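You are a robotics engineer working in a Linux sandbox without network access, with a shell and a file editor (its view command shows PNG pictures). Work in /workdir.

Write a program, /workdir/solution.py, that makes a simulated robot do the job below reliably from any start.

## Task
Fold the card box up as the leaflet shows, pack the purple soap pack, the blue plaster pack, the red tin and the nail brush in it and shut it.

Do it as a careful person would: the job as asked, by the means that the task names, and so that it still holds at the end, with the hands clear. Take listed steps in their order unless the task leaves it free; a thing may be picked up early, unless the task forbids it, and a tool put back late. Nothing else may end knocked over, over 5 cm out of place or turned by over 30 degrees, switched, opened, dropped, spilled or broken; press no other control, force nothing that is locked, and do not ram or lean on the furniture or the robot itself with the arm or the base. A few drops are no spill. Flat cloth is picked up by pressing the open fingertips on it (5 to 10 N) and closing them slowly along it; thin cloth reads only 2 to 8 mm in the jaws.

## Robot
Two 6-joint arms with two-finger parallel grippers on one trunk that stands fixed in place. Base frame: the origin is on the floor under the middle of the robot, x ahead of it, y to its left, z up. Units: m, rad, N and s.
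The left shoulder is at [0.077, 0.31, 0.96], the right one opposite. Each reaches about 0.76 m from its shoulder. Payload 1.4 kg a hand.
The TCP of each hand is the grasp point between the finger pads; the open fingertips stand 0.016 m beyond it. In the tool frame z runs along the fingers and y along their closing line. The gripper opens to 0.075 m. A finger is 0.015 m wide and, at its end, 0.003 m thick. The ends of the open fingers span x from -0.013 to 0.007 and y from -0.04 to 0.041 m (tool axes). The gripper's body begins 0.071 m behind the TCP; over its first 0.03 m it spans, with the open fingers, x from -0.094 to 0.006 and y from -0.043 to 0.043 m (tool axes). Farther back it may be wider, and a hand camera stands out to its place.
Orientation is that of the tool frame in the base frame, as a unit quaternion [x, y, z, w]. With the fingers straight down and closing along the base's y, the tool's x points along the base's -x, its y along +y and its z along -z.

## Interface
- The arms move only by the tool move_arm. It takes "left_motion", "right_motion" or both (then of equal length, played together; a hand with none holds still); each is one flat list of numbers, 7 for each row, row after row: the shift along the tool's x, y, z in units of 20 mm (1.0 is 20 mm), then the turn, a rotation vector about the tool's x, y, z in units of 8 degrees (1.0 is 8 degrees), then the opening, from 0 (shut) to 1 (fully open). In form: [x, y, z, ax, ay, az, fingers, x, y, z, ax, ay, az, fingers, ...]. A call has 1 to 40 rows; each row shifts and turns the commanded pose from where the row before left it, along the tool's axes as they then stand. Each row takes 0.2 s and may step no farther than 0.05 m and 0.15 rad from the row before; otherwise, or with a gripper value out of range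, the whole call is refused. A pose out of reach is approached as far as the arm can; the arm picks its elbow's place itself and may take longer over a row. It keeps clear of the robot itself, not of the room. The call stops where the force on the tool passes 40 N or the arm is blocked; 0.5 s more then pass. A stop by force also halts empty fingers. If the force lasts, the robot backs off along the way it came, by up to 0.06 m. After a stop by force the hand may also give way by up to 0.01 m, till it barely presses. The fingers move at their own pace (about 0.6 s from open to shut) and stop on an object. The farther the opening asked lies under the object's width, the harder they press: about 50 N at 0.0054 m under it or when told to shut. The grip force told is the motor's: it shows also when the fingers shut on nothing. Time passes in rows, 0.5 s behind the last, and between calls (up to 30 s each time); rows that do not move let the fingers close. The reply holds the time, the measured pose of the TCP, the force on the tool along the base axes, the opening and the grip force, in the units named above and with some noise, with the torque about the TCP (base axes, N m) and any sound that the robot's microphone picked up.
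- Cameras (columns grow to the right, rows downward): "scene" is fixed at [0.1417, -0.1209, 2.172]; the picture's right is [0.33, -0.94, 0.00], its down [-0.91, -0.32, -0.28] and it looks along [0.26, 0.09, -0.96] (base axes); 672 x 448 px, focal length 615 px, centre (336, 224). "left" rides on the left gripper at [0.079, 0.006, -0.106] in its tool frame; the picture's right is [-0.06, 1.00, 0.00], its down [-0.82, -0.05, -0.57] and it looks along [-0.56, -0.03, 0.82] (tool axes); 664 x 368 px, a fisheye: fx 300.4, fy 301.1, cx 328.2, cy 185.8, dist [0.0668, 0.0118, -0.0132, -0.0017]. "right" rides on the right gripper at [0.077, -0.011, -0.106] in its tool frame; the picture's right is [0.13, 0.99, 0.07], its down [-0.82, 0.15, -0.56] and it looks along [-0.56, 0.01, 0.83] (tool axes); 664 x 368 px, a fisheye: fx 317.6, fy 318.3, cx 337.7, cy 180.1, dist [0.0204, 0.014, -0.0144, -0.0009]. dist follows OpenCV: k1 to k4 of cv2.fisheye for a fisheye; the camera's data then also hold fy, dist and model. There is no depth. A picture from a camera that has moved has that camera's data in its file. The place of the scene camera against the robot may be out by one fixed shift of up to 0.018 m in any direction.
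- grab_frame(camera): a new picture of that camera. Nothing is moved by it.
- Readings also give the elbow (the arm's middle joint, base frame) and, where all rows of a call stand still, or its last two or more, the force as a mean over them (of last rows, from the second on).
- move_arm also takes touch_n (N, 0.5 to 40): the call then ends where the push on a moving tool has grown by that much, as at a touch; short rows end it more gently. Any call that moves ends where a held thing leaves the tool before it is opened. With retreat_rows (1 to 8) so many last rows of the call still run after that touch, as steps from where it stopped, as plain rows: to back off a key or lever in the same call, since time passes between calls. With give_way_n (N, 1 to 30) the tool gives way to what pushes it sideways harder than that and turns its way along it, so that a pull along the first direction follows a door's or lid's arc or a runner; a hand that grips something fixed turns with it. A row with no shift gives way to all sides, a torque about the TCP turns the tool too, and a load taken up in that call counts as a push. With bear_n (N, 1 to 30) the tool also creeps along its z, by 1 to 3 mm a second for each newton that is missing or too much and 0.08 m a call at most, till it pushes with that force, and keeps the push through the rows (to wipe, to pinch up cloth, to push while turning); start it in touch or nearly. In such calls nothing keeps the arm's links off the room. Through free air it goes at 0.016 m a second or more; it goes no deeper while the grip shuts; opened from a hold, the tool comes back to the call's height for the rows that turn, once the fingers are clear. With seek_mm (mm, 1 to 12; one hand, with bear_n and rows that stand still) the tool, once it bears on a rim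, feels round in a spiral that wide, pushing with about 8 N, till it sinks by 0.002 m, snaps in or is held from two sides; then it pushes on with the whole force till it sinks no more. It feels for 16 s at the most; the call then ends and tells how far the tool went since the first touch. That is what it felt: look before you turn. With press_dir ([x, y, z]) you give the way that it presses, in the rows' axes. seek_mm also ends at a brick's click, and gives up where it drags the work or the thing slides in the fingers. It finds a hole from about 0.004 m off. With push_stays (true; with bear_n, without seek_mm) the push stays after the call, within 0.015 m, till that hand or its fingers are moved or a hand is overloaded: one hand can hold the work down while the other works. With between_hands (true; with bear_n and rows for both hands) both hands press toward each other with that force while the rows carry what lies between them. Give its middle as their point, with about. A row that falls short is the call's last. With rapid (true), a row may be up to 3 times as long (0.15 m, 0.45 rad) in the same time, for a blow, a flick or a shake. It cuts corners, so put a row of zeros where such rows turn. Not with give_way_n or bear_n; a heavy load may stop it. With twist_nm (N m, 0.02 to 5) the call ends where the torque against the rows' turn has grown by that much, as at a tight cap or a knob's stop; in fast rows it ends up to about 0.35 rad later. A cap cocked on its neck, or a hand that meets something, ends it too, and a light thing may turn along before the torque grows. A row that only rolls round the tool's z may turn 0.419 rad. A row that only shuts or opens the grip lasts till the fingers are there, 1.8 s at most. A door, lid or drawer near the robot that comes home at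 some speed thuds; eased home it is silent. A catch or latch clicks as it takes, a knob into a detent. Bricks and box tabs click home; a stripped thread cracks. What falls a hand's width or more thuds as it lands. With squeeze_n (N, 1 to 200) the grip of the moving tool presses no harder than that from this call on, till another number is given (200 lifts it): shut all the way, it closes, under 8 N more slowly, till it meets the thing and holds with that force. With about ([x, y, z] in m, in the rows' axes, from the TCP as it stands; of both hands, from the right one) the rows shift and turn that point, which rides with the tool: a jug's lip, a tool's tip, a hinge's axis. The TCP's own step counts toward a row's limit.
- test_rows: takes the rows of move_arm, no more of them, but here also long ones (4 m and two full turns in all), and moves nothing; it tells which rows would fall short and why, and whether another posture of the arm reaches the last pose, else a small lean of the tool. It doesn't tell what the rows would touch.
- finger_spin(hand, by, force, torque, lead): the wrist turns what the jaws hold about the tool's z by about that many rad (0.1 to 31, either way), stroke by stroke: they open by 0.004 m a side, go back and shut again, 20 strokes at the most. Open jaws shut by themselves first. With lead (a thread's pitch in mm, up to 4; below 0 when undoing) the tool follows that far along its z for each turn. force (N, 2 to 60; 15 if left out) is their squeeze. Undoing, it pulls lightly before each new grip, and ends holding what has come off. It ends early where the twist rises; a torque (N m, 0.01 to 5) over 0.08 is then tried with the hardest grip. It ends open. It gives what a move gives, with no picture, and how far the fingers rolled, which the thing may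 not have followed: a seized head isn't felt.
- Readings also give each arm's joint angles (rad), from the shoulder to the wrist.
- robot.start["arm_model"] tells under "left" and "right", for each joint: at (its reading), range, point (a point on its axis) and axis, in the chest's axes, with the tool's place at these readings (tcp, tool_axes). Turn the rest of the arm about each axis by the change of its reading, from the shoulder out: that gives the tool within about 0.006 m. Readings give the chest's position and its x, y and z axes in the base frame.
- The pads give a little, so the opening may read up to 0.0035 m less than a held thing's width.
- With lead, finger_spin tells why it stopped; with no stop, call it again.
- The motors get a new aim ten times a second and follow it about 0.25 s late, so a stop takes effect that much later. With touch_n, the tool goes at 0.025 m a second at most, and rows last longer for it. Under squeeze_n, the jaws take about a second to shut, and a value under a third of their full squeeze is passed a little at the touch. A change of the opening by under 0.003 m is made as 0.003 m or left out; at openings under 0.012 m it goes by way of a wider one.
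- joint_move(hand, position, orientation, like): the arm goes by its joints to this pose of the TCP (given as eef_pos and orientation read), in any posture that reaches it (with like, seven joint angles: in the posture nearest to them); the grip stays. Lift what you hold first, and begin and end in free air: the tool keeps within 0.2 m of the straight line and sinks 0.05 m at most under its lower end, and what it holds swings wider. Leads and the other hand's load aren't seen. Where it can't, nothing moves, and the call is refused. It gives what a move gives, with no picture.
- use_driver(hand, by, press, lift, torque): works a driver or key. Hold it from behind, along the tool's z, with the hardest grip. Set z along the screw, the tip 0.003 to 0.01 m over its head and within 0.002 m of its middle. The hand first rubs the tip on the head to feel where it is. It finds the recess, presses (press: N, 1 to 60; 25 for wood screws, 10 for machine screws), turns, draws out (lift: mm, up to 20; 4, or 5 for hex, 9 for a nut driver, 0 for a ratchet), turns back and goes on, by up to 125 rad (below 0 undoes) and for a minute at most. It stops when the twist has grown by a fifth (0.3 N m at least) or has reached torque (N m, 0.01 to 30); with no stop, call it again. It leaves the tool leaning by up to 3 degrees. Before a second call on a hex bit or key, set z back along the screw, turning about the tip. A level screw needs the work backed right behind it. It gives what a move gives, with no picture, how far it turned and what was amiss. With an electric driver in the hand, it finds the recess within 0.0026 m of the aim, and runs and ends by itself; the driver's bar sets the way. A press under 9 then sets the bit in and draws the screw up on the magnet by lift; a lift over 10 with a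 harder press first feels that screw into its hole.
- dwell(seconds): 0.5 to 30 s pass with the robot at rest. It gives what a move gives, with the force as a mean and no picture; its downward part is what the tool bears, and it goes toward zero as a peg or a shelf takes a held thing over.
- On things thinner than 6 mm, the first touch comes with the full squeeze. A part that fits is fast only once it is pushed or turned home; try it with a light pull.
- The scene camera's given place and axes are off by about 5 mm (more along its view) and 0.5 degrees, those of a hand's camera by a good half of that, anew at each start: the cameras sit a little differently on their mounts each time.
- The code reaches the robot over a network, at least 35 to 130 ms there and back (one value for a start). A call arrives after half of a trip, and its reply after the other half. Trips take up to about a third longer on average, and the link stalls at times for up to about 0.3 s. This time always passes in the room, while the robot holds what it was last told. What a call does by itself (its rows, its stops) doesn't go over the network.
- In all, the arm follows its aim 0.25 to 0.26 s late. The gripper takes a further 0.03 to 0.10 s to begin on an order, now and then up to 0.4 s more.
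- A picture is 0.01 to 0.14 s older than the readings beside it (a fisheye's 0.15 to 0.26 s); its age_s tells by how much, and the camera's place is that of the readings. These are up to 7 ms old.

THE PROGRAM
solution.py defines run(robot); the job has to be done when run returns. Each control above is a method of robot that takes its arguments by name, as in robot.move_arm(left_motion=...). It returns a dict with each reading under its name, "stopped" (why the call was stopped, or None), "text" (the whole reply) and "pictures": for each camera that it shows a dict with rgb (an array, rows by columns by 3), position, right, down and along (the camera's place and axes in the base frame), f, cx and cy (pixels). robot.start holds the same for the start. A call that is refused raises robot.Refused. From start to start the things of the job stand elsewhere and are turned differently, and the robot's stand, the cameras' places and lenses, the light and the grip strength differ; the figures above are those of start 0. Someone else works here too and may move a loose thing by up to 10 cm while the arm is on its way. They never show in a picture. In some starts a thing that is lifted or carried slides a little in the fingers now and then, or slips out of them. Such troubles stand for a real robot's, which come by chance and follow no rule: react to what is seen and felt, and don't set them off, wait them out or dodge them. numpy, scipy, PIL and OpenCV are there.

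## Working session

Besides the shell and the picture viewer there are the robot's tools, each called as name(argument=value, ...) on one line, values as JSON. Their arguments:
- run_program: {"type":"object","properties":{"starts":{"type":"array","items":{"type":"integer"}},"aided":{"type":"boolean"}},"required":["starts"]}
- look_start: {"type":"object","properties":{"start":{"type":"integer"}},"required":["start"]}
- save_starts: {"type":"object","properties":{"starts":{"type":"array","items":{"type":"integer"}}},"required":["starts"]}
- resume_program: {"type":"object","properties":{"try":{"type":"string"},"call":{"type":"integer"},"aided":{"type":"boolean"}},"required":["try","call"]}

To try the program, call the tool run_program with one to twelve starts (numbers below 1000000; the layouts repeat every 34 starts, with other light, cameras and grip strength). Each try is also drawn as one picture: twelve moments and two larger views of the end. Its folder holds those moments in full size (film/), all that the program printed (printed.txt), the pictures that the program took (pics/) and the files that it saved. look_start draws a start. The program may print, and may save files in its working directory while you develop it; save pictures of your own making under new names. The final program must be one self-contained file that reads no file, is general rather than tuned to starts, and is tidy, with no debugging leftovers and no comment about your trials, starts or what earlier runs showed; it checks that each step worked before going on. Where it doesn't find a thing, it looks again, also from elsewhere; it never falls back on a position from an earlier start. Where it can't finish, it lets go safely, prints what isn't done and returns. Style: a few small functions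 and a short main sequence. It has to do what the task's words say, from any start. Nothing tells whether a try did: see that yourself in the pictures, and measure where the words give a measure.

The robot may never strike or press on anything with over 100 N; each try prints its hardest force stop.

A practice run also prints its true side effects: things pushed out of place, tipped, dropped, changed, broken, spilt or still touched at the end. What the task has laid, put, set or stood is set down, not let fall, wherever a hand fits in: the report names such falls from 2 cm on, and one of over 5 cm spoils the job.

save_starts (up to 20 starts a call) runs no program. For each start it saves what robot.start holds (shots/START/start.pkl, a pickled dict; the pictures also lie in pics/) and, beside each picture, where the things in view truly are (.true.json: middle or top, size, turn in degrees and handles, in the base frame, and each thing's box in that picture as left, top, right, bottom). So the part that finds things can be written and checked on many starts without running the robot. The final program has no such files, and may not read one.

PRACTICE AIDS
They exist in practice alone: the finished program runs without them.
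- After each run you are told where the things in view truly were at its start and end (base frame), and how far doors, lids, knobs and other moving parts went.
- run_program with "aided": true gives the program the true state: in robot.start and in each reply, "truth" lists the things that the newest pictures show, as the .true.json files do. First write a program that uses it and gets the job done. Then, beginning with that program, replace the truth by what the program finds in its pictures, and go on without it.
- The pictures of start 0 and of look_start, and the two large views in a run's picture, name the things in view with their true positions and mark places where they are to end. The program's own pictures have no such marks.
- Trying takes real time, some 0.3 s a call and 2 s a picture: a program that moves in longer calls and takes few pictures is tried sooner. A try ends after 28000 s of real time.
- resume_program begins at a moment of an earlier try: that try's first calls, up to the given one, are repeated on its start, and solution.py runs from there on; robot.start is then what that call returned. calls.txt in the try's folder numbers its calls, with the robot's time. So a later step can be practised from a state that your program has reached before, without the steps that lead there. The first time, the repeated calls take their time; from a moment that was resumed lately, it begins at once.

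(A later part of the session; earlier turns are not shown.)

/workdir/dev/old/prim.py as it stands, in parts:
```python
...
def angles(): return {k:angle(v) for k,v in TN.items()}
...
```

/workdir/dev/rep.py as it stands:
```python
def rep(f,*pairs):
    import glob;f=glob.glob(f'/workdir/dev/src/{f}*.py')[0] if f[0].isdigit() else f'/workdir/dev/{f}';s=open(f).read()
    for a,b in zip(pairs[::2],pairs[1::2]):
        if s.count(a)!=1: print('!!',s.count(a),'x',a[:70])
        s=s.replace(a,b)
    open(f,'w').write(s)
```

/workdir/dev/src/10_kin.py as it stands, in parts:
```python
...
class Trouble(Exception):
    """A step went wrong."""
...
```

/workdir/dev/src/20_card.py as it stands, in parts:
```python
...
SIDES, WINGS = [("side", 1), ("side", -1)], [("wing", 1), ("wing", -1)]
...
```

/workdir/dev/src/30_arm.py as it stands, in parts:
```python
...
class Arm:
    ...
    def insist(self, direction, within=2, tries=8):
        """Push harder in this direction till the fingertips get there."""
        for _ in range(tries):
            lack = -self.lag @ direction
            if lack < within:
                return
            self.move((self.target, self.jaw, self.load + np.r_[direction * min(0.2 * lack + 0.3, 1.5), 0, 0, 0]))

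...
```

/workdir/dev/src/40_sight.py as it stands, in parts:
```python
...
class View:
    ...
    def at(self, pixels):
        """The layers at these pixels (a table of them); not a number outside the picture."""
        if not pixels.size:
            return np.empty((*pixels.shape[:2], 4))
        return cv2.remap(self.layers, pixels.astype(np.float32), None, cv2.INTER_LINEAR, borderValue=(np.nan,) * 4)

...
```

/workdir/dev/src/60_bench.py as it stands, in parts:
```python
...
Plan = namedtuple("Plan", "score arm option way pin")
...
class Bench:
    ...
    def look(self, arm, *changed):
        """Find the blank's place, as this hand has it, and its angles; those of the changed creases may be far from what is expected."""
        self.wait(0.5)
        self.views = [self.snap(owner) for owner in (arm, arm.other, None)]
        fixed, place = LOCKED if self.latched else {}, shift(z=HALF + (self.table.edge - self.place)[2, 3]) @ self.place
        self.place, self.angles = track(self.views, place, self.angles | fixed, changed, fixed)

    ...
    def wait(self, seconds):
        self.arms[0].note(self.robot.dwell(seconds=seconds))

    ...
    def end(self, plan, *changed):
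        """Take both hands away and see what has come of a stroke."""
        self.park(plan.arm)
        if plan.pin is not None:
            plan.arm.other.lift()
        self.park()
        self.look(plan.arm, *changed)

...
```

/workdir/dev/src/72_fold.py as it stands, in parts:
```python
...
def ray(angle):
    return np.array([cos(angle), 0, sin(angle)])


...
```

```bash
cd /workdir/dev; cat src/20_card.py src/40_sight.py; cat wing.py
```

```text
# ---------------------------------------------------------------- the blank
# Its frame: origin in the middle of the bottom, in the card's mid-plane, y toward the lid.

HALF = 1.5  # half the card's thickness
SIDES, WINGS = [("side", 1), ("side", -1)], [("wing", 1), ("wing", -1)]
EARS = [("ear", s, end) for end in (1, -1) for s in (1, -1)]


def mirrored(half):
    return half + [(-x, y) for x, y in half[::-1]]


def cut_pattern():
    """Each panel's parent, a point on its crease, its direction from there and its outline."""
    tabbed = [(37, -187.5), (38, -190.3), (69, -190.3), (70, -187.5), (91, -187.5), (93.5, -139.4)]
    cut = {
        "bottom": (None, (0, 0), X, mirrored([(96.6, -81.6), (96.6, 81.6)])),
        "front": ("bottom", (0, -81.6), -Y, mirrored([(97.8, -132.7), (97.8, -81.6)])),
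        "rim": ("front", (0, -132.7), -Y, mirrored([(93.5, -139.4), (93.5, -132.7)])),
        "inner": ("rim", (0, -139.4), -Y, mirrored(tabbed)),
        "back": ("bottom", (0, 81.6), Y, mirrored([(97.8, 81.6), (97.8, 132.5)])),
        "lid": ("back", (0, 132.5), Y, mirrored([(93, 132.5), (93, 285.6)])),
        "flap": ("lid", (0, 285.6), Y, mirrored([(87.3, 285.6), (75.7, 328.4)])),
    }
    side = np.array([(96.6, -78.3), (147.2, -78.3), (147.2, 78.3), (96.6, 78.3)])
    ear = np.array([(99.5, 78.3), (145.3, 78.3), (145.3, 118.3), (134.8, 137.3), (99.5, 137.3)])
    wing = np.array([(92, 140), (103, 143), (113, 151), (125, 167), (134.9, 186.5), (134.9, 262.8), (92, 279)])
    for s in (1, -1):
        cut["side", s] = ("bottom", (96.6 * s, 0), s * X, side * (s, 1))
        cut["wing", s] = ("lid", (92 * s, 225), s * X, wing * (s, 1))
        for end in (1, -1):
            cut["ear", s, end] = (("side", s), (96.6 * s, 78.3 * end), end * Y, ear * (s, end))
    return cut


CUT = cut_pattern()
PARENT = {name: part[0] for name, part in CUT.items()}
FLAT = dict.fromkeys([*PARENT, "tilt"], 0.0)
LOCKED = dict.fromkeys(["front", *SIDES, *EARS[2:]], 90) | {"rim": 82, "inner": 97}  # with the tabs in their slots
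# A crease's frame has x into its panel and z off the card's inner face.
CREASE = {name: shift(*at) @ turn(Z, atan(out[1], out[0])) for name, (_, at, out, _) in CUT.items()}
HINGE = {name: inverse(CREASE[parent]) @ CREASE[name] for name, parent in PARENT.items() if parent}
OUTLINE = {name: carry(inverse(CREASE[name]), np.pad(part[3], ((0, 0), (0, 1)))) for name, part in CUT.items()}
DEPTH = {name: outline[:, 0].max() for name, outline in OUTLINE.items()} | {"inner": 48.1}
GRID = {name: np.array([(x, y, 0) for x, y in product(*(np.linspace(a, b, int(b - a) // 20 + 2) for a, b in zip(o.min(0), o.max(0)[:2])))])
        for name, o in OUTLINE.items()}


def rolled(name, angle):
    """The pose of the bottom when it is rolled up about this crease."""
    return CREASE[name] @ turn(Y, angle) @ inverse(CREASE[name])


def panel_frames(place, angles):
    """Each panel's frame, for a blank at this place folded by these angles. With a "tilt" of 1 it lies on its lid; it may be held "tipped"."""
    frames = {"bottom": place @ angles.get("tipped", rolled("back", angles.get("tilt", 0) * angles.get("back", 0)))}
    for name, bend in zip(HINGE, turn(-Y, [angles.get(name, 0) for name in HINGE])):
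        frames[name] = frames[PARENT[name]] @ HINGE[name] @ bend
    return frames


def card_points(frames):
    """Points all over these panels."""
    return np.concatenate([carry(frame, GRID[name]) for name, frame in frames.items()])


def card_distance(points, frames):
    """How far each point is from the nearest of these panels."""
    gap = np.full(points.shape[:-1], np.inf)
    for name, frame in frames.items():
        local = carry(inverse(frame), points)
        gap = np.minimum(gap, length(local - np.clip(local, OUTLINE[name].min(0), OUTLINE[name].max(0))))
    return gap - HALF


def springs_to(angle):
    """Where a crease comes to rest after it was bent this far."""
    return 0.635 * angle - 14


def strain(name, angle, rest):
    """The moment (N mm) that holds a crease at this angle."""
    return 0.72 * np.ptp(OUTLINE[name][:, 1]) * np.clip((angle - rest) / (0.5 * rest + 18), -1, 1)


# ---------------------------------------------------------------- pictures

GREEN, WARM, BRIGHT, RED = range(4)  # the layers of a view


def edge_marks(gap=8):
    """Points along all panels' outlines, with the panel's number and the direction that leads off it."""
    marks = []
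    for number, outline in enumerate(OUTLINE.values()):
        for a, b in zip(outline, np.roll(outline, 1, axis=0)):
            out, count = unit(np.cross(b - a, Z)), int(length(b - a) / gap)
            out *= np.sign(out @ (a - outline.mean(0)))
            marks += [(number, a + (b - a) * (k + 0.5) / count, out) for k in range(count)]
    return map(np.array, zip(*marks))


MARK_PANEL, MARK_POINT, MARK_OUT = edge_marks()
SLABS = np.array([(outline.min(0) - HALF * Z, outline.max(0) + HALF * Z) for outline in OUTLINE.values()])


def each(frames, points, weight=1):
    """Every point (weight 1) or direction (weight 0) carried by its own frame."""
    return np.einsum("nij,nj->ni", frames[:, :3, :3], points) + weight * frames[:, :3, 3]


def first_hit(eye, points, frames, margin=0):
    """How far the rays from the eye through these points go till they meet each panel."""
    back = inverse(frames)
    start, rays = carry(back, eye)[:, None], unit(points - eye) @ np.swapaxes(back[:, :3, :3], 1, 2) + 1e-9
    low, high = (SLABS[:, :1] - margin - start) / rays, (SLABS[:, 1:] + margin - start) / rays
    enter, leave = np.minimum(low, high).max(-1), np.maximum(low, high).min(-1)
    return np.where((enter < leave) & (enter > 0), enter, np.inf)


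class View:
    """A picture, as colour ratios that don't depend on the light, and the pose of its camera."""

    def __init__(self, picture):
        self.lens, self.pose = picture, np.eye(4)
        self.pose[:3] = np.c_[picture["right"], picture["down"], picture["along"], 1000 * np.array(picture["position"])]
        rgb = cv2.GaussianBlur(picture["rgb"].astype(np.float32), (0, 0), 0.7)
        r, g, b = np.moveaxis(np.log(rgb + 8), -1, 0)
        self.layers = np.dstack([2 * g - r - b, r - b, g, rgb[..., 0] - rgb[..., 1]])

    def pixels(self, points, pose=None):
        x, y, z = np.moveaxis(carry(inverse(self.pose if pose is None else pose), points), -1, 0)
        lens, scale = self.lens, 1 / np.maximum(z, 1)
        if "dist" in lens:
            off = np.hypot(x, y) + 1e-9
            angle = np.minimum(np.arctan2(off, z), 1.4)
            scale = angle * np.polyval([*lens["dist"][::-1], 1], angle**2) / off
        return np.stack([lens["cx"] + lens["f"] * scale * x, lens["cy"] + lens.get("fy", lens["f"]) * scale * y], axis=-1) - 0.5

    def at(self, pixels):
        """The layers at these pixels (a table of them); not a number outside the picture."""
        if not pixels.size:
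            return np.empty((*pixels.shape[:2], 4))
        return cv2.remap(self.layers, pixels.astype(np.float32), None, cv2.INTER_LINEAR, borderValue=(np.nan,) * 4)

    def edges(self, pose, frames):
        """The card's edges in sight: panel, point on it, point in the room, the way off the edge, and whether card lies behind."""
        frame, eye = frames[MARK_PANEL], pose[:3, 3]
        out, ray = each(frame, MARK_OUT, 0), each(frame, MARK_POINT) - eye
        across = unit(np.cross(np.cross(out, frame[:, :3, 2]), ray))
        across *= np.sign((across * out).sum(-1))[:, None]
        local = MARK_POINT + np.where((across * frame[:, :3, 2]).sum(-1) > 0, HALF, frame[:, 2, 2] - HALF)[:, None] * Z
        points = each(frame, local)
        hits = first_hit(eye, points + across * (1 + 2 * length(ray) / self.lens["f"])[:, None], frames)
        hits[MARK_PANEL, np.arange(len(points))] = np.inf
        behind, inner = frames[hits.argmin(0)], np.isfinite(hits.min(0))
        apart = abs(((points - behind[:, :3, 3]) * behind[:, :3, 2]).sum(-1)) > 8
        seen = ~inner | apart & (hits.min(0) > length(ray))
        return MARK_PANEL[seen], local[seen], points[seen], across[seen], inner[seen]

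    def match(self, pose, frames, reach):
        """Seek each edge within reach (mm). Gives how well they agree, and a function that tells the misses (pixels) of another state."""
        panel, local, points, across, inner = self.edges(pose, frames)
        middle = self.pixels(points, pose)
        normal = self.pixels(points + across, pose) - middle
        pitch, normal = np.maximum(length(normal) * reach / 10, 0.8), unit(normal)
        line = self.at(middle[:, None] + (pitch[:, None] * np.arange(-13, 14))[..., None] * normal[:, None])
        change = np.nan_to_num(line[:, 6:] - line[:, :-6])
        to_table = np.minimum(change[..., GREEN] / 0.15, -change[..., WARM] / 0.25)
        on_card = (np.minimum(line[:, 6:], line[:, :-6])[..., RED] > 6) & (abs(change[..., WARM]) < 0.3)
        strength = np.where(inner[:, None], abs(change[..., BRIGHT]) / 0.2 * on_card, to_table)
        slope = np.nan_to_num(np.where(inner[:, None], np.diff(line[..., BRIGHT]), np.minimum(np.diff(line[..., RED]), 0))) ** 2
        spot = np.argmax(np.minimum(strength, 2) * (1 - np.linspace(-0.7, 0.7, 21) ** 2), axis=1)[:, None]
        near = spot + np.arange(6)
        weights = np.take_along_axis(slope, near, 1) + 1e-9
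        offset = pitch * (np.average(near, 1, weights) - 12.5)
        trust = np.clip(2 * np.take_along_axis(strength, spot, 1)[:, 0] - 0.8, 0, 1)
        inside, outside = line[:, 7], line[:, 19]
        amiss = np.maximum(inside[:, RED] < -5, np.where(inner, 0.3, 0.8) * (outside[:, RED] > 6) * (outside[:, WARM] > 0.5))
        agreement = (1 + amiss) * trust * np.exp(-(offset / (2.5 * pitch)) ** 2) - amiss
        use, weight = trust > 0, trust * np.where(inner, 0.4, 1)

        def misses(pose, frames):
            moved = self.pixels(each(frames[panel[use]], local[use]), pose) - middle[use]
            miss = (moved * normal[use]).sum(-1) - offset[use]
            return weight[use] * miss / np.hypot(1.5 * pitch[use], miss)

        return agreement, misses


def stacked(place, angles):
    return np.array(list(panel_frames(place, angles).values()))


def agreement(views, place, angles, reach=4):
    frames = stacked(place, angles)
    return sum(view.match(view.pose, frames, reach)[0].sum() for view in views)


def adjust(views, model, spread, reaches):
    """The values (expected within spread) for which model(values), camera poses and panel frames, best fits the views; their covariance."""
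    values = np.zeros(len(spread))
    for reach in reaches:
        poses, frames = model(values * spread)
        matches = [view.match(pose, frames, reach)[1] for view, pose in zip(views, poses)]

        def misses(values):
            poses, frames = model(values * spread)
            return np.concatenate([2 * match(pose, frames) for match, pose in zip(matches, poses)] + [values])

        fit = least_squares(misses, values, max_nfev=5)
        values = fit.x
    return values * spread, inverse(fit.jac.T @ fit.jac) * np.outer(spread, spread)


def search(probes, place, spans, steps, contrast):
    """The place, within spans of x, y and turn from this one, where the probes (a view, points inside, points outside) show most contrast."""

    def score(places):
        seen = [[view] + [view.at(view.pixels(carry(places, points))) for points in pair] for view, *pair in probes if len(pair[0])]
        return sum(np.clip(np.nan_to_num(contrast(view, a, a - b)), -0.3, 1).mean(-1) for view, a, b in seen) + np.zeros(len(places))

    spans, steps = np.array(spans, float), np.array(steps, float)
    for _ in range(3):
        dx, dy, yaw = np.array(list(product(*(np.arange(-span, span + 1e-3, gap) for span, gap in zip(spans, steps))))).T
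        places = shift(dx, dy) @ place @ turn(Z, yaw)
        scores = np.concatenate([score(part) for part in np.array_split(places, len(places) // 1000 + 1)])
        place, spans, steps = places[np.argmax(scores)], np.minimum(spans, 1.5 * steps), steps / 2
    return place


def seek_card(views, place, angles, spans, gap):
    """A rough search for the blank, folded by these angles."""
    probes = []
    for view in views:
        *_, points, across, inner = view.edges(inverse(place) @ view.pose, stacked(np.eye(4), angles))
        probes.append((view, *((points + way * gap * across)[~inner][::3] for way in (-0.7, 0.7))))
    return search(probes, place, spans, (gap, gap, 0.3 * gap), lambda view, inside, d: np.minimum(-d[..., GREEN] / 0.15, d[..., WARM] / 0.25))


def align(view, place):
    """From one view of the flat blank near this place: how many edge points agree, the camera's pose against the blank, its covariance."""
    pose, flat = inverse(place) @ view.pose, stacked(np.eye(4), {})
    values, doubt = adjust([view], lambda v: ([pose @ nudge(v[:3], v[3:])], flat), np.repeat((20.0, 4), 3), (30, 16, 8, 4, 2))
    pose = pose @ nudge(values[:3], values[3:])
    return view.match(pose, flat, 2)[0].sum(), pose, doubt


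def refine(views, place, angles, doubts):
    """Fit the place and the angles in doubt to the views, of which all but the first may be a little off. Gives the agreement, too."""
    loose = [name for name in doubts if abs(angles[name]) > 2]

    def state(v):
        return shift(*v[:3]) @ place @ turn(Z, v[3]), angles | {name: angles[name] + more for name, more in zip(loose, v[4:])}

    def model(v):
        return [view.pose @ nudge(*off) for view, off in zip(views, v[4 + len(loose):].reshape(-1, 2, 3))], stacked(*state(v))

    slips = [(0.3, 0.15)] + [(1.5, 0.15)] * (len(views) - 1)
    values, _ = adjust(views, model, np.r_[8, 8, 1, 3, [doubts[name] for name in loose], np.repeat(slips, 3)], (12, 6, 3))
    poses, frames = model(values)
    return sum(view.match(pose, frames, 3)[0].sum() for view, pose in zip(views, poses)), *state(values)


def trimmed(view, place, angles):
    """The blank's place as this view alone has it, if that fits much better: far out, an arm is off by more than its calibration tells."""
    off = adjust([view], lambda v: ([view.pose], stacked(shift(*v) @ place, angles)), np.array([6, 6, 1.5]), (24, 24, 12, 6, 3))[0]
    return max(place, shift(*off) @ place, key=lambda at: agreement([view], at, angles) + 20 * (at is place))


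def guesses(name):
    """States to try when this crease is in doubt."""
    if name == "lid":
        return [{"back": back, "lid": lid} for back, lid in product(range(20, 91, 7), range(0, 92, 7))]
    if name == "inner":
        return [{"front": front, "rim": 50, "inner": inner} for front, inner in product(range(30, 87, 7), range(0, 71, 7))]
    return [{name: angle} for angle in range(0, 117, 4)]


def track(views, place, angles, changed, fixed):
    """The blank's place and angles, from where they are expected or, if it fits better, from wherever the blank has got to."""
    doubts, fits = {name: 4 if name in changed else 1.5 for name in HINGE if name not in fixed}, []
    for state in [angles, angles | {"tilt": 1 - angles["tilt"]}] if 15 < angles["back"] < 60 else [angles]:
        for start in (place, seek_card(views, place, state, (132, 132, 54), 12)):
            if fits and length(stacked(start, state)[:, :3, 3] - stacked(*fits[-1][1:])[:, :3, 3]).max() < 10:
                break
            fit = refine(views, start, state, doubts)
            for name in filter(doubts.get, changed):
                _, at, now = fit
                best = max([{}, *guesses(name)], key=lambda guess: agreement(views, at, now | guess) - 5 * bool(guess))
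                if best:
                    fit = max(fit, refine(views, at, now | best, doubts), key=lambda other: other[0] + 6 * (other is fit))
            fits.append(fit)
    return max(fits, key=lambda fit: fit[0] + 10 * (fit is fits[0]))[1:]
import glob,re,sys
for f in sorted(sum((glob.glob(f'/workdir/runs/{a}*/printed.txt') for a in sys.argv[1:]),[])):
    t=open(f).read()
    for m in re.finditer(r'STAGE \d+ flatten (w[+-]).*?(?=STAGE|END)',t,re.S):
        s,w=m[0],re.escape(m[1]);tr=[int(x) for x in re.findall(w+r'=(\d+)(?![\d(])',s)];L=[l for l in s.split('\n') if l.startswith(('  flatten','  insist'))]
        if len(L)<3: continue
        print(f[14:26],m[1],re.findall(r'chose flatten (.*) pin',s)[-1],'true',tr[0],max(tr),tr[-1],'seen',*re.findall(w+r'~(\d+)',s),'n',len(L)-3,L[-2].split('|')[1][2:-5])
```

```bash
cd /workdir/dev; ./py wing.py 09 106; X=. W=170 ./st.sh 106_start251 20 | head -40; cat st.sh; cat b.py
```

```text
090_start103 w+ l 0 60 40 0 sc14 true 56 156 102 seen 103 n 3 68,227,12 e-1,2,-1 F-5,0,-3
090_start103 w- l -15 -40 40 0 sc5 true 56 172 104 seen 104 n 7 -77,241,4 e-8,1,-10 F7,0,-6
090_start104 w+ l 0 60 40 0 sc8 true 56 172 104 seen 104 n 4 60,227,7 e-9,2,-7 F-5,0,-6
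090_start104 w- l -15 60 40 0 sc14 true 57 156 95 seen 94 n 1 -76,239,11 e-6,-1,-2 F4,1,0
090_start110 w+ r 0 -60 40 0 sc14 true 57 155 95 seen 95 n 1 75,224,12 e5,-1,-2 F-3,1,-2
090_start110 w- r 0 80 40 0 sc12 true 56 128 76 seen 78 n 8 -89,224,27 e-19,-1,13 F6,-1,-18
090_start110 w- r 0 80 40 0 sc11 true 76 157 104 seen 106 n 2 -72,226,11 e-2,1,-2 F4,0,-4
091_start109 w+ l 0 60 40 0 sc14 true 56 160 104 seen 104 n 3 69,227,12 e-1,2,-2 F-5,0,-5
091_start109 w- l -15 80 40 0 sc9 true 45 160 104 seen 103 n 3 -76,241,10 e-6,1,-4 F5,0,-4
091_start112 w+ l 0 80 40 0 sc14 true 56 158 104 seen 105 n 3 69,228,13 e-1,3,-1 F-5,-1,-6
091_start112 w- l -15 60 40 0 sc14 true 58 162 104 seen 102 n 2 -75,239,10 e-6,-1,-3 F4,1,-2
091_start114 w+ l 0 60 40 0 sc14 true 56 172 104 seen 105 n 4 64,228,7 e-5,3,-7 F-6,0,-3
091_start114 w- l -15 60 40 0 sc13 true 44 156 96 seen 95 n 1 -76,239,12 e-6,-1,-2 F3,1,-2
091_start117 w+ r 15 -80 40 0 sc12 true 58 157 104 seen 102 n 3 74,243,9 e4,3,-4 F-5,0,-4
091_start117 w- r -15 -60 25 0 sc7 true 56 154 98 seen 99 n 4 -72,243,12 e-3,3,-2 F5,-1,-3
091_start126 w+ l 0 60 40 0 sc14 true 56 172 104 seen 104 n 4 61,228,7 e-8,3,-7 F-5,0,-5
091_start126 w- l -15 -80 25 0 sc5 true 45 152 92 seen 92 n 1 -74,240,12 e-5,0,-2 F3,0,-4
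092_start113 w+ l 0 40 40 0 sc12 true 56 165 104 seen 106 n 3 66,226,10 e-3,1,-3 F-4,0,-3
092_start113 w- l -15 80 25 0 sc14 true 46 151 103 seen 103 n 4 -78,243,10 e-9,3,-4 F5,0,-8
092_start115 w+ l 0 60 40 0 sc14 true 57 172 104 seen 105 n 4 57,228,7 e-12,3,-7 F-4,0,-5
092_start115 w- l 0 60 40 0 sc13 true 56 161 102 seen 101 n 3 -75,226,11 e-6,1,-3 F4,1,-4
092_start128 w+ l 0 40 40 0 sc13 true 57 163 104 seen 105 n 3 70,225,10 e1,0,-3 F-5,0,-1
092_start128 w- r 0 80 25 -25 sc6 true 45 117 69 seen 70 n 8 -93,222,2 e-24,-3,-12 F10,-1,-11
092_start128 w- l -15 60 40 0 sc14 true 69 152 93 seen 92 n 0 -75,239,11 e-6,-1,-2 F3,1,-1
095_start102 w+ r 15 -40 40 0 sc12 true 57 171 104 seen 104 n 6 79,240,4 e9,0,-9 F-6,1,-6
095_start102 w- r 0 80 40 0 sc11 true 56 172 104 seen 105 n 3 -60,226,7 e9,1,-7 F4,1,-4
095_start116 w+ l 0 40 40 0 sc12 true 57 172 104 seen 106 n 3 63,227,7 e-6,2,-7 F-4,0,-2
095_start116 w- r 0 80 25 -25 sc6 true 46 117 69 seen 68 n 8 -93,222,3 e-24,-3,-10 F10,-1,-12
095_start116 w- l -15 60 40 0 sc14 true 69 155 94 seen 93 n 2 -75,241,12 e-6,1,-2 F4,1,0
095_start131 w+ l 0 60 40 0 sc8 true 56 172 104 seen 102 n 4 59,227,7 e-10,2,-6 F-5,0,-7
095_start131 w- l -15 20 40 0 sc12 true 56 132 79 seen 93 n 8 -97,240,6 e-28,0,-8 F10,0,-11
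097_start112 w+ l 0 80 40 0 sc14 true 56 164 104 seen 105 106 n 3 66,228,11 e-3,3,-3 F-5,0,-5
097_start112 w- l -15 60 40 0 sc13 true 57 159 104 seen 100 103 n 2 -77,238,10 e-8,-2,-3 F4,1,-3
098_start121 w+ l 0 40 40 0 sc14 true 56 171 104 seen 105 106 n 4 58,226,8 e-11,1,-5 F-4,0,-3
098_start121 w- l -15 -80 25 0 sc4 true 45 152 93 seen 94 92 n 1 -74,241,13 e-4,1,-1 F3,0,-6
098_start122 w+ l 0 60 40 0 sc14 true 56 172 104 seen 103 105 n 4 61,228,7 e-8,3,-7 F-5,0,-5
098_start122 w- l -15 -100 40 25 sc9 true 42 162 104 seen 100 100 n 3 -74,241,10 e-5,1,-3 F6,1,-3
098_start123 w+ l 0 80 40 0 sc14 true 56 166 104 seen 103 106 n 3 68,227,9 e-1,2,-5 F-5,0,-6
098_start123 w- l -15 80 40 0 sc6 true 46 159 104 seen 102 105 n 2 -74,241,10 e-5,1,-4 F4,0,-4
098_start125 w+ l 0 60 40 0 sc12 true 56 165 104 seen 105 105 n 4 64,227,11 e-5,2,-3 F-5,0,-5
098_start125 w- l -15 80 40 0 sc5 true 50 153 94 seen 92 92 n 1 -74,239,12 e-5,-1,-1 F3,1,-3
098_start127 w+ l 0 80 40 0 sc12 true 56 171 104 seen 103 105 n 4 71,227,8 e2,2,-6 F-7,0,-4
098_start127 w- l 0 80 40 0 sc3 true 46 159 98 seen 96 98 n 2 -73,226,11 e-4,1,-2 F4,0,-4
098_start153 w+ l 0 60 40 0 sc13 true 57 152 104 seen 104 105 n 2 75,228,12 e5,3,-1 F-5,0,-4
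098_start153 w- l 0 80 40 0 sc3 true 45 152 97 seen 96 96 n 2 -75,227,12 e-6,2,-2 F4,0,-5
099_start132 w+ l 0 60 40 0 sc14 true 57 155 104 seen 103 105 n 3 74,227,12 e5,2,-2 F-6,0,-6
099_start132 w- l -15 60 40 0 sc14 true 45 158 97 seen 95 96 n 1 -75,238,10 e-6,-2,-3 F3,1,0
099_start133 w+ l 0 60 40 0 sc14 true 56 152 104 seen 105 105 n 3 76,225,11 e7,0,-2 F-6,0,-3
099_start133 w- l -15 60 40 0 sc14 true 44 155 95 seen 96 95 n 2 -76,240,11 e-7,0,-3 F3,0,-4
099_start134 w+ l 0 80 40 0 sc13 true 56 172 104 seen 102 105 n 3 63,227,7 e-7,2,-6 F-5,0,-4
099_start134 w- l 0 80 40 0 sc4 true 44 155 101 seen 101 101 n 2 -74,223,11 e-5,-2,-2 F4,1,-3
099_start135 w+ l 0 60 40 0 sc14 true 56 172 104 seen 106 105 n 4 56,228,8 e-13,3,-6 F-4,0,-5
099_start135 w- l -15 -100 25 0 sc6 true 45 153 93 seen 93 93 n 2 -74,238,11 e-4,-2,-2 F3,0,-5
106_start251 w+ l 0 60 40 0 sc14 true 56 168 104 seen 105 106 n 3 66,228,8 e-4,3,-5 F-5,0,-4
106_start251 w- l -15 -80 25 0 sc4 true 46 151 92 seen 93 93 n 3 -76,242,11 e-6,2,-2 F4,0,-5
#!/bin/bash
# st.sh RUN STAGE [from-try [to-try]]: the log of one stage
tr -s ' ' < $(ls -d /workdir/runs/$1* | head -1)/printed.txt | awk -v s="$2" -v a=${3:-1} -v b=${4:-${3:-1}} '/^STAGE|^END/{on=($2==s); if(on)n++} on&&n>=a&&n<=b' | grep -v -E "${X:-^$}" | cut -c1-${W:-140}
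"""build: b.py [run call] [stop=N] [stage=N] [file.py]"""
import sys,glob,pickle,base64
s=''.join(open(f).read() for f in sorted(glob.glob('/workdir/dev/src/[1-7]*.py')));A=sys.argv[1:]
if A!=['final']:
    s+=open('/workdir/dev/aid.py').read();n=[a for a in A if a.isdigit() or '_' in a]
    if n:
        d=glob.glob(f'/workdir/runs/{n[0]}*')[0];S=pickle.load(open(d+'/state.pkl','rb'))[0]
        s+=f'RESUME=pickle.loads(base64.b64decode({base64.b64encode(S[int(n[1])])!r}))\n';print(d.split('/')[-1],n[1])
    for a in A:
        if a.startswith('stop='): s+=f'STOP={a[5:]}\n'
        if a.startswith('stage='): s+=f'RESUME["stage"]={a[6:]}\n'
        if a.endswith('.py'): s+=open('/workdir/dev/'+a).read()
compile(s,'s','exec');open('/workdir/solution.py','w').write(s)
```

```bash
cd /workdir/dev; cat src/75_pack.py | sed -n 1,153p; cat aid.py | head -120
```

```text
# ---------------------------------------------------------------- packing

SLOTS = {"nail brush": (-33, 50, 0), "tin": (50, 42, 0), "plaster pack": (32, -27, 0), "soap pack": (-44, -18, 90)}  # x, y and turn in the box
GENTLE = 8  # N of squeeze
HANDY = 490  # how far from a shoulder a thing can be taken from straight above
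REMOTE = 620  # and how far with the hand leaning back a little
APART = 45  # mm that a thing has to lie off the blank


def remoteness(points):
    """How far these points are from the nearer shoulder."""
    return np.min([length((points - shoulder(side))[..., :2]) for side in SIDE], axis=0)


def plan_carry(bench, item, goals, place, askew, room=3):
    """A plan, for the blank at this place, to bring an item to the first of these goals that can be reached with this room; or None.
    The jaws may come askew by some angles, since they turn the item as they shut."""
    others = [other for other in bench.items if other is not item]
    tops = np.concatenate([card_points(bench.frames())] + [carry(inverse(place), other.top()) for other in others])
    turns = [(yaw, 0) for yaw in range(0, 360, 20)] if item.name == "tin" else list(product((0, 180), askew))
    yaw, off, lean, sway = np.array([(*how, lean, sway) for how, lean, sway in product(turns, (-45, *range(-50, 51, 10), 45), (-8, 0, 8))]).T
    holds = shift(z=7 + 30 * abs(sin(sway))) @ turn(X, sway) @ shift(z=6) @ turn(-Y, lean) @ shift(z=-6) @ DOWN
    picks = inverse(place) @ item.place @ turn(Z, yaw + off) @ holds
    fingers = carry(place @ picks, np.outer((0.5, -0.5), item.wide * Y))
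    cramped = np.maximum(12 - np.min([other.distance(fingers) for other in others], axis=(0, 2)), 0)
    score = np.array([bench.rate(arm, picks[:, None], [{}], place) for arm in bench.arms])
    order = np.argsort(abs(lean) / 10 + abs(sway) / 3 + abs(off) / 3 + 2 * cramped - score, axis=None)
    for a, k in zip(*np.unravel_index(order[score.flat[order] > room], score.shape)):
        arm, drops = bench.arms[a], goals @ holds[k]
        for drop in drops[bench.rate(arm, drops[:, None], [{}], place) > 2 * room][:8]:
            line = between(picks[k], drop, 9)
            near = length(tops[:, None, :2] - line[:, :2, 3]) < 50 + length((line[1] - line[0])[:2, 3])
            flight = shift(z=(tops[:, 2:] * near).max(0) + 26) @ line
            way = np.array([shift(z=TALL + 5) @ picks[k], picks[k], *flight, drop, shift(z=65) @ drop, picks[k] @ shift(z=-95)])
            if bench.rate(arm, way[None], [{}], place)[0] > room:
                return Plan(AMPLE, arm, inverse(holds[k]), way, None)
    return None


def set_down(bench, item, goals, askew=(0,)):
    """Pick an item up, after a close look at it, and set it down at one of these goals in the blank's frame."""
    for looked in (False, True):
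        plan = plan_carry(bench, item, goals, bench.place, askew) or plan_carry(bench, item, goals, bench.place, askew, 0)
        if not plan:
            raise Trouble(f"no hand can carry the {item.name}")
        arm = plan.arm
        bench.park(arm.other)
        bench.travel(arm, bench.place @ plan.way[-1], item.wide)
        if not looked:
            bench.look(arm)
            if not item.measure(bench.views[:1], stacked(bench.place, bench.angles)):
                item.place = None
                raise Trouble(f"the {item.name} isn't where it was")
    hover, pick, *flight, drop, away, _ = bench.place @ plan.way
    arm.move(step(hover, item.wide), pace=15)
    arm.move(step(pick, item.wide), pace=10)
    arm.grip(0, GENTLE)
    item.place = None
    for path, pace, slack in (([step(tip, 0) for tip in flight], 20, 12), ([step(drop, 0, -Z)], 8, item.size[1] - 8)):
        if abs(arm.width - item.size[1]) > slack:
            raise Trouble(f"the {item.name} is not in the hand")
        arm.move(*path, pace=pace)
    item.place = drop @ plan.option
    arm.grip(arm.width + 9)
    arm.move(step(away, arm.jaw), pace=14)


def free_places(bench, item, places):
    """Where this item could lie, well away from the blank in these places; the easiest come first."""
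    spots = carry(bench.table.edge, ground((250, 0, 0), (250, 560), 20)).reshape(-1, 3)
    gaps = np.min([card_distance(spots, bench.frames(place=place)) for place in (*places, bench.home())], axis=0)
    far = remoteness(spots)
    room = [gaps - APART + 10, bench.table.margin(spots), bench.table.distance(spots) - 40, spots[:, 0] - PLATE[0] - 40, REMOTE + 25 - far]
    free = np.min(room + [other.distance(spots) - 20 for other in bench.items if other is not item], axis=0) > 55
    order = np.argsort(length(spots - item.place[:3, 3]) / 5 - np.minimum(gaps, 180) + far * (far > HANDY))
    return (shift(*spots[order[free[order]]][::2].T)[:, None] @ turn(Z, range(0, 360, 30))).reshape(-1, 4, 4)


def rake(bench, item):
    """Lay the shut fingers over the far edge of an item that lies too far off to be gripped, and draw it nearer."""
    middle = item.place[:3, 3]
    arm = min(bench.arms, key=lambda arm: length(middle - shoulder(arm.side)))
    out = unit((middle - shoulder(arm.side)) * (1, 1, 0))
    edge = next(k for k in range(99) if item.distance(middle + k * out) > 1)
    draw = next((k for k in range(30, 100) if bench.table.margin(middle - k * out) < 80), 100)

    def tips(beyond, lean, roll):
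        first, last = (arm.stance(middle + (edge + beyond - k * draw) * out + 12 * Z, lean - 10 * k, 0, roll) for k in (0, 1))
        return [shift(z=25) @ first, first, last, shift(*10 * out + 50 * Z) @ last, shift(z=40) @ first @ shift(z=-50)]

    plan = bench.choose(product((20, 5, -10), range(30, 66, 5), (-110, -90, 90, 110)), lambda *option: inverse(bench.place) @ tips(*option), [{}],
                        lambda beyond, lean, roll: lean / 5 - beyond, [arm], False)
    bench.begin(plan, 0)
    hover, first, last, away, _ = tips(*plan.option)
    loose = [other for other in bench.items if not other.packed and length(other.place[:3, 3] - middle) < 200]
    item.place = None
    arm.move(step(hover, 0), step(first, 0, -Z), step(last, 0, -Z - out), step(away, 0), pace=8)
    bench.end(plan)
    find_items(bench, loose)


def set_aside(bench, item, places):
    """Put an item where it is easy to take, well away from the blank in these places."""
    goals, askew = free_places(bench, item, places), range(-36, 37, 12)
    for _ in range(3):
        if remoteness(item.place[:3, 3]) < HANDY or plan_carry(bench, item, inverse(bench.place) @ goals, bench.place, askew):
            break
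        rake(bench, item)
    set_down(bench, item, inverse(bench.place) @ goals, askew)


def clear_table(bench, places):
    """Set aside what lies too near to the blank in these places, or so far off that the box would bar the way to it; if there is room."""
    for item in bench.items:
        gap = min(card_distance(item.top(), bench.frames(place=place)).min() for place in places)
        if not item.packed and (gap < APART or remoteness(item.place[:3, 3]) > REMOTE) and len(free_places(bench, item, places)):
            set_aside(bench, item, places)


def slots(item):
    x, y, yaw = SLOTS[item.name]
    return shift(x, y, HALF) @ turn(Z, yaw + np.arange(0, 360, 30 if item.name == "tin" else 180))


def pack(bench, item):
    """Put an item into the box. What lies far off is fetched nearer first, and the box is slid to where all of it can be put in."""
    loose = [other for other in bench.items if not other.packed]

    def suits(place):
        return AMPLE * all(plan_carry(bench, other, slots(other), place, (0,)) for other in loose)

    stand_level(bench)
    for other in loose:
        if remoteness(other.place[:3, 3]) > HANDY and not plan_carry(bench, other, slots(other), bench.place, (0,)):
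            set_aside(bench, other, [bench.place])
    if not suits(bench.place):
        slide(bench, bench.better_place(suits))
    set_down(bench, item, slots(item))
    check_packed(bench, item)


def check_packed(bench, item):
    """See that an item lies in the box. If it shows neither there nor on the table, it lies hidden where the hand let go of it."""
    views, released = [bench.snap(arm) for arm in bench.arms], item.place
    bench.park()
    if not item.seek_in_box(views + bench.snap_all(), stacked(bench.place, bench.angles)):
        try:
            find_items(bench, [item])
        except Trouble as trouble:
            print(f"{trouble}, but was felt to go into the box")
            item.place, item.packed = released, True

# ======== dev layer
import pickle,sys,base64,traceback,time
class Tap:
    def __init__(s,robot): s._r=robot;s.start=robot.start;s.Refused=robot.Refused;s.log=[dict(name='start',kw={},r=s._strip(robot.start))];s.truth={};s.age={};s._t(robot.start)
    def _strip(s,r): return {k:({c:{a:b for a,b in p.items() if a!='rgb'} for c,p in v.items()} if k=='pictures' else v) for k,v in r.items()}
    def _t(s,r):
        s.fresh=r.get('truth',[]);s.time=r.get('time_s') or s.__dict__.get('time',0)
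        for t in s.fresh: n=t['name'].replace('card box ','');s.truth[n]=t;s.age[n]=len(s.log)
    def __getattr__(s,n):
        def f(**kw):
            r=getattr(s._r,n)(**kw);s.log.append(dict(name=n,kw=kw,r=s._strip(r)));s._t(r)
            if n!='grab_frame':
              for l in r['text'].split('\n'):
                if l and not l.startswith(('left_','right_','chest','time_s','stops so far','left joints allow','right joints allow')): print(f'   >> #{NO()}',l[:160])
            return r
        return f
np.set_printoptions(suppress=True,precision=1,linewidth=220)
TN={'front':'front wall','rim':'wall top','inner':'inner wall','back':'back wall','lid':'lid','flap':'lid flap'}
for s,n in((1,'right'),(-1,'left')): TN.update({('side',s):n+' side',('wing',s):n+' lid wing',('ear',s,1):n+' back ear',('ear',s,-1):n+' front ear'})
IN={'soap pack':'purple soap pack','plaster pack':'blue plaster pack','tin':'red tin','nail brush':'nail brush'}
def SH(n): return n[:2] if isinstance(n,str) else n.name[:4] if isinstance(n,Item) else n[0][0]+''.join('+-'[v<0] for v in n[1:]) if isinstance(n,tuple) else str(n)
def NO(): return len(TAP.log)-1+CALL0
def I(v): return ','.join(str(int(round(x))) for x in v)
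def YAW(p): return atan(p[1,0],p[0,0])
def PL(p): return f'{I(p[:2,3])}/{YAW(p):.0f}'
def true_angles(): return {k:TAP.truth[v]['now'] for k,v in TN.items() if v in TAP.truth}
def box_true():
    t=TAP.truth['card box'];now={k:v for k,v in TAP.truth.items() if TAP.age[k]>=len(TAP.log)-3}
    P={'left side':(-96.6,0),'right side':(96.6,0),'front wall':(0,-81.6),'back wall':(0,81.6)}
    a=np.array([(0,0)]+[P[k] for k in P if k in now]);c=1000*np.array([t['centre']]+[now[k]['pivot'] for k in P if k in now]);w=np.r_[.01,np.ones(len(a)-1)][:,None]
    x=least_squares(lambda x:np.r_[(w*(carry(shift(x[0],x[1])@turn(Z,x[2]),np.c_[a,0*a[:,0]])-c)[:,:2]).ravel(),x[2]-t['yaw']],[*c[0,:2],t['yaw']]).x
    return shift(x[0],x[1],BENCH.place[2,3])@turn(Z,x[2])
LAST={};QUIET=('travel','lift','find_flat','<listcomp>');CALL0=0;OFFSET=None;SNAPS={};LOOKS=[];STAGE=1;RESUME=None;STOP=99;CHEAT=0
def state(full=False):
    if 'card box' not in TAP.truth: return f'#{NO()}'
    t=TAP.truth['card box'];now=dict(box=f"{I(1000*np.array(t['centre'][:2]))}/{t['yaw']:.0f}"+(f"t{t['tilt']}" if t['tilt'] else ''),**{SH(k):int(round(v)) for k,v in true_angles().items()})
    for k,v in IN.items():
        if v in TAP.truth and not full: t=TAP.truth[v];now[k[:4]]=f"{I(1000*np.array(t['centre']))}/{t['yaw']:.0f}"+(f"t{t['tilt']}" if t.get('tilt') else '')
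    out=' '.join(f'{k}={v}' for k,v in now.items() if (v if full else LAST.get(k,0)!=v));LAST.update(now);return f'#{NO()} '+out
def WRAP(owner,name):
    def deco(f):
        g=getattr(owner,name) if owner else globals()[name]
        def h(*a,**k): return f(g,*a,**k)
        h.__name__=name
        setattr(owner,name,h) if owner else globals().__setitem__(name,h)
    return deco
def WHO():
    f=sys._getframe(1)
    while f.f_code.co_name in ('move','h','_','together','send','play','WHO'): f=f.f_back
    return f.f_code.co_name
@WRAP(None,'play')
def _(g,p,**k):
    who=WHO()
    try: g(p,**k)
    finally:
        B=inverse(BENCH.place);st=state()
        if who not in QUIET or '=' in st:
            o=f"  {who} {st}"
            for a in p:
                T=B@a.pose;o+=f" |{a.side[0]} {I(T[:3,3])} e{I((T-B@a.target)[:3,3])} F{I(B[:3,:3]@a.push())} w{a.width:.1f}"
            print(o)
@WRAP(Bench,'choose')
def _(g,b,*a,**k):
    t=time.time();r=g(b,*a,**k);print(' chose',WHO(),r.arm.side[0],*map(SH,r.option),f'sc{r.score:.0f}','' if r.pin is None else 'pin '+I(r.pin[:3,3]),f'{time.time()-t:.0f}s');return r
@WRAP(None,'slide')
def _(g,b,p): print(' SLIDE',PL(b.place),'>',PL(p));g(b,p)
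@WRAP(None,'set_aside')
def _(g,b,it,p): print(' ASIDE',SH(it),PL(it.place));g(b,it,p)
@WRAP(Bench,'look')
def _(g,b,arm,*ch):
    global OFFSET
    p0,a0=b.place,dict(b.angles);t=time.process_time();g(b,arm,*ch);T=true_angles();o='';tp=None
    if 'card box' in TAP.truth:
        if OFFSET is None: OFFSET=b.place@inverse(box_true())
        tp=OFFSET@box_true();d=inverse(tp)@b.place;T['tilt']=TAP.truth['card box']['tilt'];tilt=T.pop('tilt')
        bad=[f'{SH(k)}={b.angles[k]:.0f}({v:.0f})' for k,v in T.items() if abs(b.angles[k]-v)>4.5]+['TILT']*((tilt>8)!=b.angles['tilt'])
        o=('BAD ' if length(d[:2,3])>8+.9*tilt or any(abs(b.angles[k]-v)>(18 if k in('rim','inner') else 12) for k,v in T.items()) else '')+f'err {I(d[:2,3])}/{YAW(d):.1f} '+' '.join(bad)
    print(f' look {state()} moved {PL(inverse(p0)@b.place)} z{b.place[2,3]:.1f}',*(f'{SH(k)}~{b.angles[k]:.0f}' for k in ch if b.angles[k]),o,f'{time.process_time()-t:.0f}s')
    LOOKS.append(dict(call=len(TAP.log)-1,no=NO(),poses=[v.pose for v in b.views],p0=p0,a0=a0,changed=ch,p1=b.place,a1=dict(b.angles),T=T|{'tilt':tilt} if tp is not None else T,tp=tp))
    if CHEAT: b.angles|={k:v for k,v in T.items() if abs(b.angles[k]-v)>8}
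def snapshot(b):
    return dict(stage=STAGE,call=NO(),offset=OFFSET,place=b.place,angles=dict(b.angles),scene=b.scene,table=dict(vars(b.table)),truth=dict(TAP.truth),
        extra={k:v for k,v in vars(b).items() if k not in ('robot','arms','place','angles','scene','table','items','views')},
        items=[{k:v for k,v in vars(i).items() if k!='test'} for i in b.items],arms=[{k:v for k,v in vars(a).items() if k not in('robot','other','reply')} for a in b.arms])
@WRAP(None,'survey')
def _(g,b):
    global BENCH,CALL0,OFFSET;BENCH=b
    if not RESUME: g(b);print('SURVEY',state(),PL(b.place),'edge',PL(b.table.edge),'leaflet',PL(b.table.leaflet));return
    S=RESUME;CALL0,OFFSET=S['call'],S['offset'];b.place,b.angles,b.scene=S['place'],S['angles'],S['scene'];b.table=Table.__new__(Table);vars(b.table).update(S['table']);vars(b).update(S['extra'])
    TAP.truth=S['truth']|TAP.truth;TAP.age=dict.fromkeys(S['truth'],-99)|TAP.age
    for o,d in zip(b.items+b.arms,S['items']+S['arms']): vars(o).update(d)
    for a in b.arms: a.read(TAP.start)
    v=View(TAP.grab_frame(camera='scene')['pictures']['scene'])
    if length((v.pose-b.scene)[:3,3])>45:
        F=stacked(b.place,b.angles);x=adjust([v],lambda x:([v.pose@nudge(x[:3],x[3:])],F),np.repeat((20.,2),3),(30,16,8,4,2))[0];b.scene=v.pose@nudge(x[:3],x[3:])
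    print('RESUMED',state(True),agreement([b.snap(None)],b.place,b.angles))
class Done(BaseException): pass
@WRAP(None,'until')
def _(g,b,done,task,stroke,*args):
    global STAGE;STAGE+=1
    if RESUME and STAGE<RESUME['stage']: return
    def d():
        r=done()
        if not r:
            SNAPS[NO()]=pickle.dumps(snapshot(b));print(f'STAGE {STAGE}',stroke.__name__,*map(SH,args),f't{TAP.time:.0f}',state(True))
            if STAGE>STOP: raise Done
        return r
    g(b,d,task,stroke,*args)
_run=run
def run(robot):
    global TAP
    TAP=Tap(robot)
    try: _run(TAP)
    except Done: pass
    except Exception: print('CRASH',[(f.name,f.lineno) for f in traceback.extract_tb(sys.exc_info()[2]) if f.name not in 'h_'][-5:],repr(sys.exc_info()[1])[:200])
    finally:
        print(f'END t{TAP.time:.0f}',state(True))
        pickle.dump(TAP.log,open('log.pkl','wb'));pickle.dump((SNAPS,LOOKS),open('state.pkl','wb'));print(' '*3000)
@WRAP(None,'trimmed')
```

```bash
cd /workdir/dev; cat > /tmp/ed.py <<'E'
import sys
sys.path.insert(0,'/workdir/dev')
from rep import rep
rep('72','''        arm.insist(at[:3, :3] @ ray(most + 76))
    bench.wait(25)
''','''        arm.insist(at[:3, :3] @ ray(most + 76))
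    stalled, limit = arm.lag @ at[:3, 0] > 14, np.inf
    bench.wait(25)
''','''    if name in WINGS:  # these are hard to judge from afar
        bench.look(arm, name)
    nearby = bench.angles[name] if name in WINGS else np.inf
    bench.end(plan, name)
    bench.angles[name] = min(bench.angles[name], nearby)
''','''    if name in WINGS:  # these are hard to judge from afar: go by a close look, too, and by how far the fingers got
        bench.look(arm, name)
        limit = min(bench.angles[name], 75 if stalled else limit)
    bench.end(plan, name)
    bench.angles[name] = min(bench.angles[name], limit)
''')
rep('78','''    bench.end(Plan(0, idle, None, None, pin), "lid")
    bench.angles["lid"] -= ajar
''','''    bench.end(Plan(0, idle, None, None, pin), "lid")
    bench.angles["lid"] -= ajar


def check_shut(bench):
    """See that the lid's wings and flap have gone into the box."""
    tucked = [*WINGS, "flap"]
    bench.look(bench.arms[0], *tucked)
    if min(bench.angles[name] for name in tucked) < 45:
        raise Trouble("a part of the lid sticks out")
''')
rep('79','''"press the lid down", press_lid)
''','''"press the lid down", press_lid)
        check_shut(bench)
''')
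E
./py /tmp/ed.py; ./py b.py final; cat off.py; ls /workdir/runs | tail -40 | tr '\n' ' '; ls /workdir/runs/105_start251/pics | tail -4; df -h /workdir | tail -1
```

```text
"""offline helpers: loads src + pictures"""
import glob,json,pickle,sys,time,os
for f in sorted(glob.glob('/workdir/dev/src/[1-7]*.py')): exec(compile(open(f).read().replace('        return agreement, misses','        misses.dev = dict(panel=panel, local=local, middle=middle, normal=normal, offset=offset, trust=trust, inner=inner, points=points);return agreement, misses'),f,'exec'))
np.set_printoptions(suppress=True,precision=1,linewidth=220)
def pic(f):
    d=json.load(open(f[:-4]+'.json'));d=d.get('camera',d) if isinstance(d.get('camera'),dict) else d
    d={k:np.array(v) if isinstance(v,list) else v for k,v in d.items()};d['rgb']=cv2.imread(f)[...,::-1].copy();return d
def shot(n):
    s=pickle.load(open(f'/workdir/shots/{n}/start.pkl','rb'))
    return s,{t['name']:t for f in glob.glob(f'/workdir/shots/{n}/pics/*.true.json') for t in json.load(open(f))['things']}
def yaw(p): return atan(p[1,0],p[0,0])
def wrap(a): return (a+180)%360-180
def draw(view,pose,frames,reach=3,k=2):
    im=cv2.resize(view.lens['rgb'][...,::-1],None,fx=k,fy=k,interpolation=cv2.INTER_CUBIC);d=view.match(pose,frames,reach)[1].dev
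    for m,n,o,t,i in zip(d['middle'],d['normal'],d['offset'],d['trust'],d['inner']):
        P=lambda u:tuple(int(v) for v in np.clip((u+.5)*k,-9999,9999))
        if t>0: cv2.line(im,P(m),P(m+n*o),(255,255,255),1)
        cv2.circle(im,P(m),1,((255,0,0) if i else (0,0,255)) if t>0 else ((255,255,0) if i else (0,0,0)),-1)
    return im
def sheet(ims,cols=2,scale=1):
    h=max(i.shape[0] for i in ims);w=max(i.shape[1] for i in ims);M=np.zeros((h*-(-len(ims)//cols),w*cols,3),np.uint8)
    for k,i in enumerate(ims): M[k//cols*h:k//cols*h+i.shape[0],k%cols*w:k%cols*w+i.shape[1]]=i
    cv2.imwrite('/workdir/v/m.png',cv2.resize(M,None,fx=scale,fy=scale,interpolation=cv2.INTER_AREA))
def replay(d):
    """the calls of a run, with their pictures"""
    L=pickle.load(open(d+'/log.pkl','rb'));F=sorted(glob.glob(d+'/pics/*.png'),key=lambda f:int(os.path.basename(f).split('_')[0]))
    S=[f for f in F if '/000_' in f];F=[f for f in F if f not in S]
    for f in S*('scene' in L[0]['r']['pictures'] and 'left' in L[0]['r']['pictures']): L[0]['r']['pictures'][f[:-4].split('_')[-1]]['rgb']=cv2.imread(f)[...,::-1].copy()
    for l,f in zip([l for l in L if l['name']=='grab_frame'][::-1],F[::-1]): l['r']['pictures'][l['kw']['camera']]['rgb']=cv2.imread(f)[...,::-1].copy();l['file']=f
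    return L
def bench_of(n):
    from types import SimpleNamespace as NS
    s,T=shot(n);b=Bench(NS(start=s));t=T['card box'];b.place=shift(*1000*np.array(t['centre']))@turn(Z,t['yaw'])
    b.table=Table.__new__(Table);b.table.leaflet,b.table.edge=pickle.load(open(f'/workdir/shots/{n}/table.pkl','rb'))
    for it,nm in zip(b.items,('purple soap pack','blue plaster pack','red tin','nail brush')):
        t=T.get(nm)
        if t: it.place,it.size=shift(*1000*np.array(t['centre'][:2]),1000*t['foot_top_z'][0])@turn(Z,t['yaw']),1000*np.array(t['size'][:2])
    if n==1: b.table.edge=shift(255,0,b.table.edge[2,3])@turn(Z,-9)
    b.table.ends=pickle.load(open(f'/workdir/shots/{n}/ends.pkl','rb'))
    return b
class Replay:
    class Refused(Exception): pass
    def __init__(s,L,k=0): s.L,s.k,s.start=L,k,L[k]['r']
    def __getattr__(s,n):
        def f(**kw):
            s.k+=1;assert s.L[s.k]['name']==n,(s.k,n);return s.L[s.k]['r']
        return f
def restored(d,call,L=None):
    L=L or replay(d);SN=pickle.load(open(d+'/state.pkl','rb'))[0];S=pickle.loads(SN[call]);k=call-(min(SN) if 'RESUMED' in open(d+'/printed.txt').read(200) else 0)
    r=Replay(L,k);r.start=next(l['r'] for l in L[k::-1] if 'left_width' in l['r']);b=Bench(r);b.place,b.angles,b.scene=S['place'],S['angles'],S['scene'];b.table=Table.__new__(Table);vars(b.table).update(S['table']);vars(b).update(S['extra'])
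    for o,x in zip(b.items+b.arms,S['items']+S['arms']): vars(o).update(x)
    return b,S
def looks(d):
    d=glob.glob(f'/workdir/runs/{d}*')[0] if d[0]!='/' else d;L=replay(d);out=pickle.load(open(d+'/state.pkl','rb'))[1];S=pickle.loads(next(iter(pickle.load(open(d+'/state.pkl','rb'))[0].values()))) if out else 0
    for l in out:
        l['pics']=[x['r']['pictures'][x['kw']['camera']] for x in L[l['call']-2:l['call']+1]];l['run']=d.split('/')[-1];l['z']=S['table']['edge'][2,3]+HALF
    return out
def views_of(l):
    V=[View(p) for p in l['pics']]
    for v,p in zip(V,l['poses']): v.pose=p
    return V
094_start113 095_start102 095_start112 095_start116 095_start119 095_start131 095_start160 096_start160 097_start112 098_start121 098_start122 098_start123 098_start125 098_start127 098_start153 099_start129 099_start130 099_start132 099_start133 099_start134 099_start135 100_start208 100_start220 100_start222 100_start226 100_start231 100_start232 104_start239 104_start240 104_start241 104_start243 104_start244 104_start245 105_start246 105_start247 105_start249 105_start250 105_start251 105_start253 106_start251 889_left.json
889_left.png
890_scene.json
890_scene.png
/dev/vda        252G  9.0G   73G  12% /
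```

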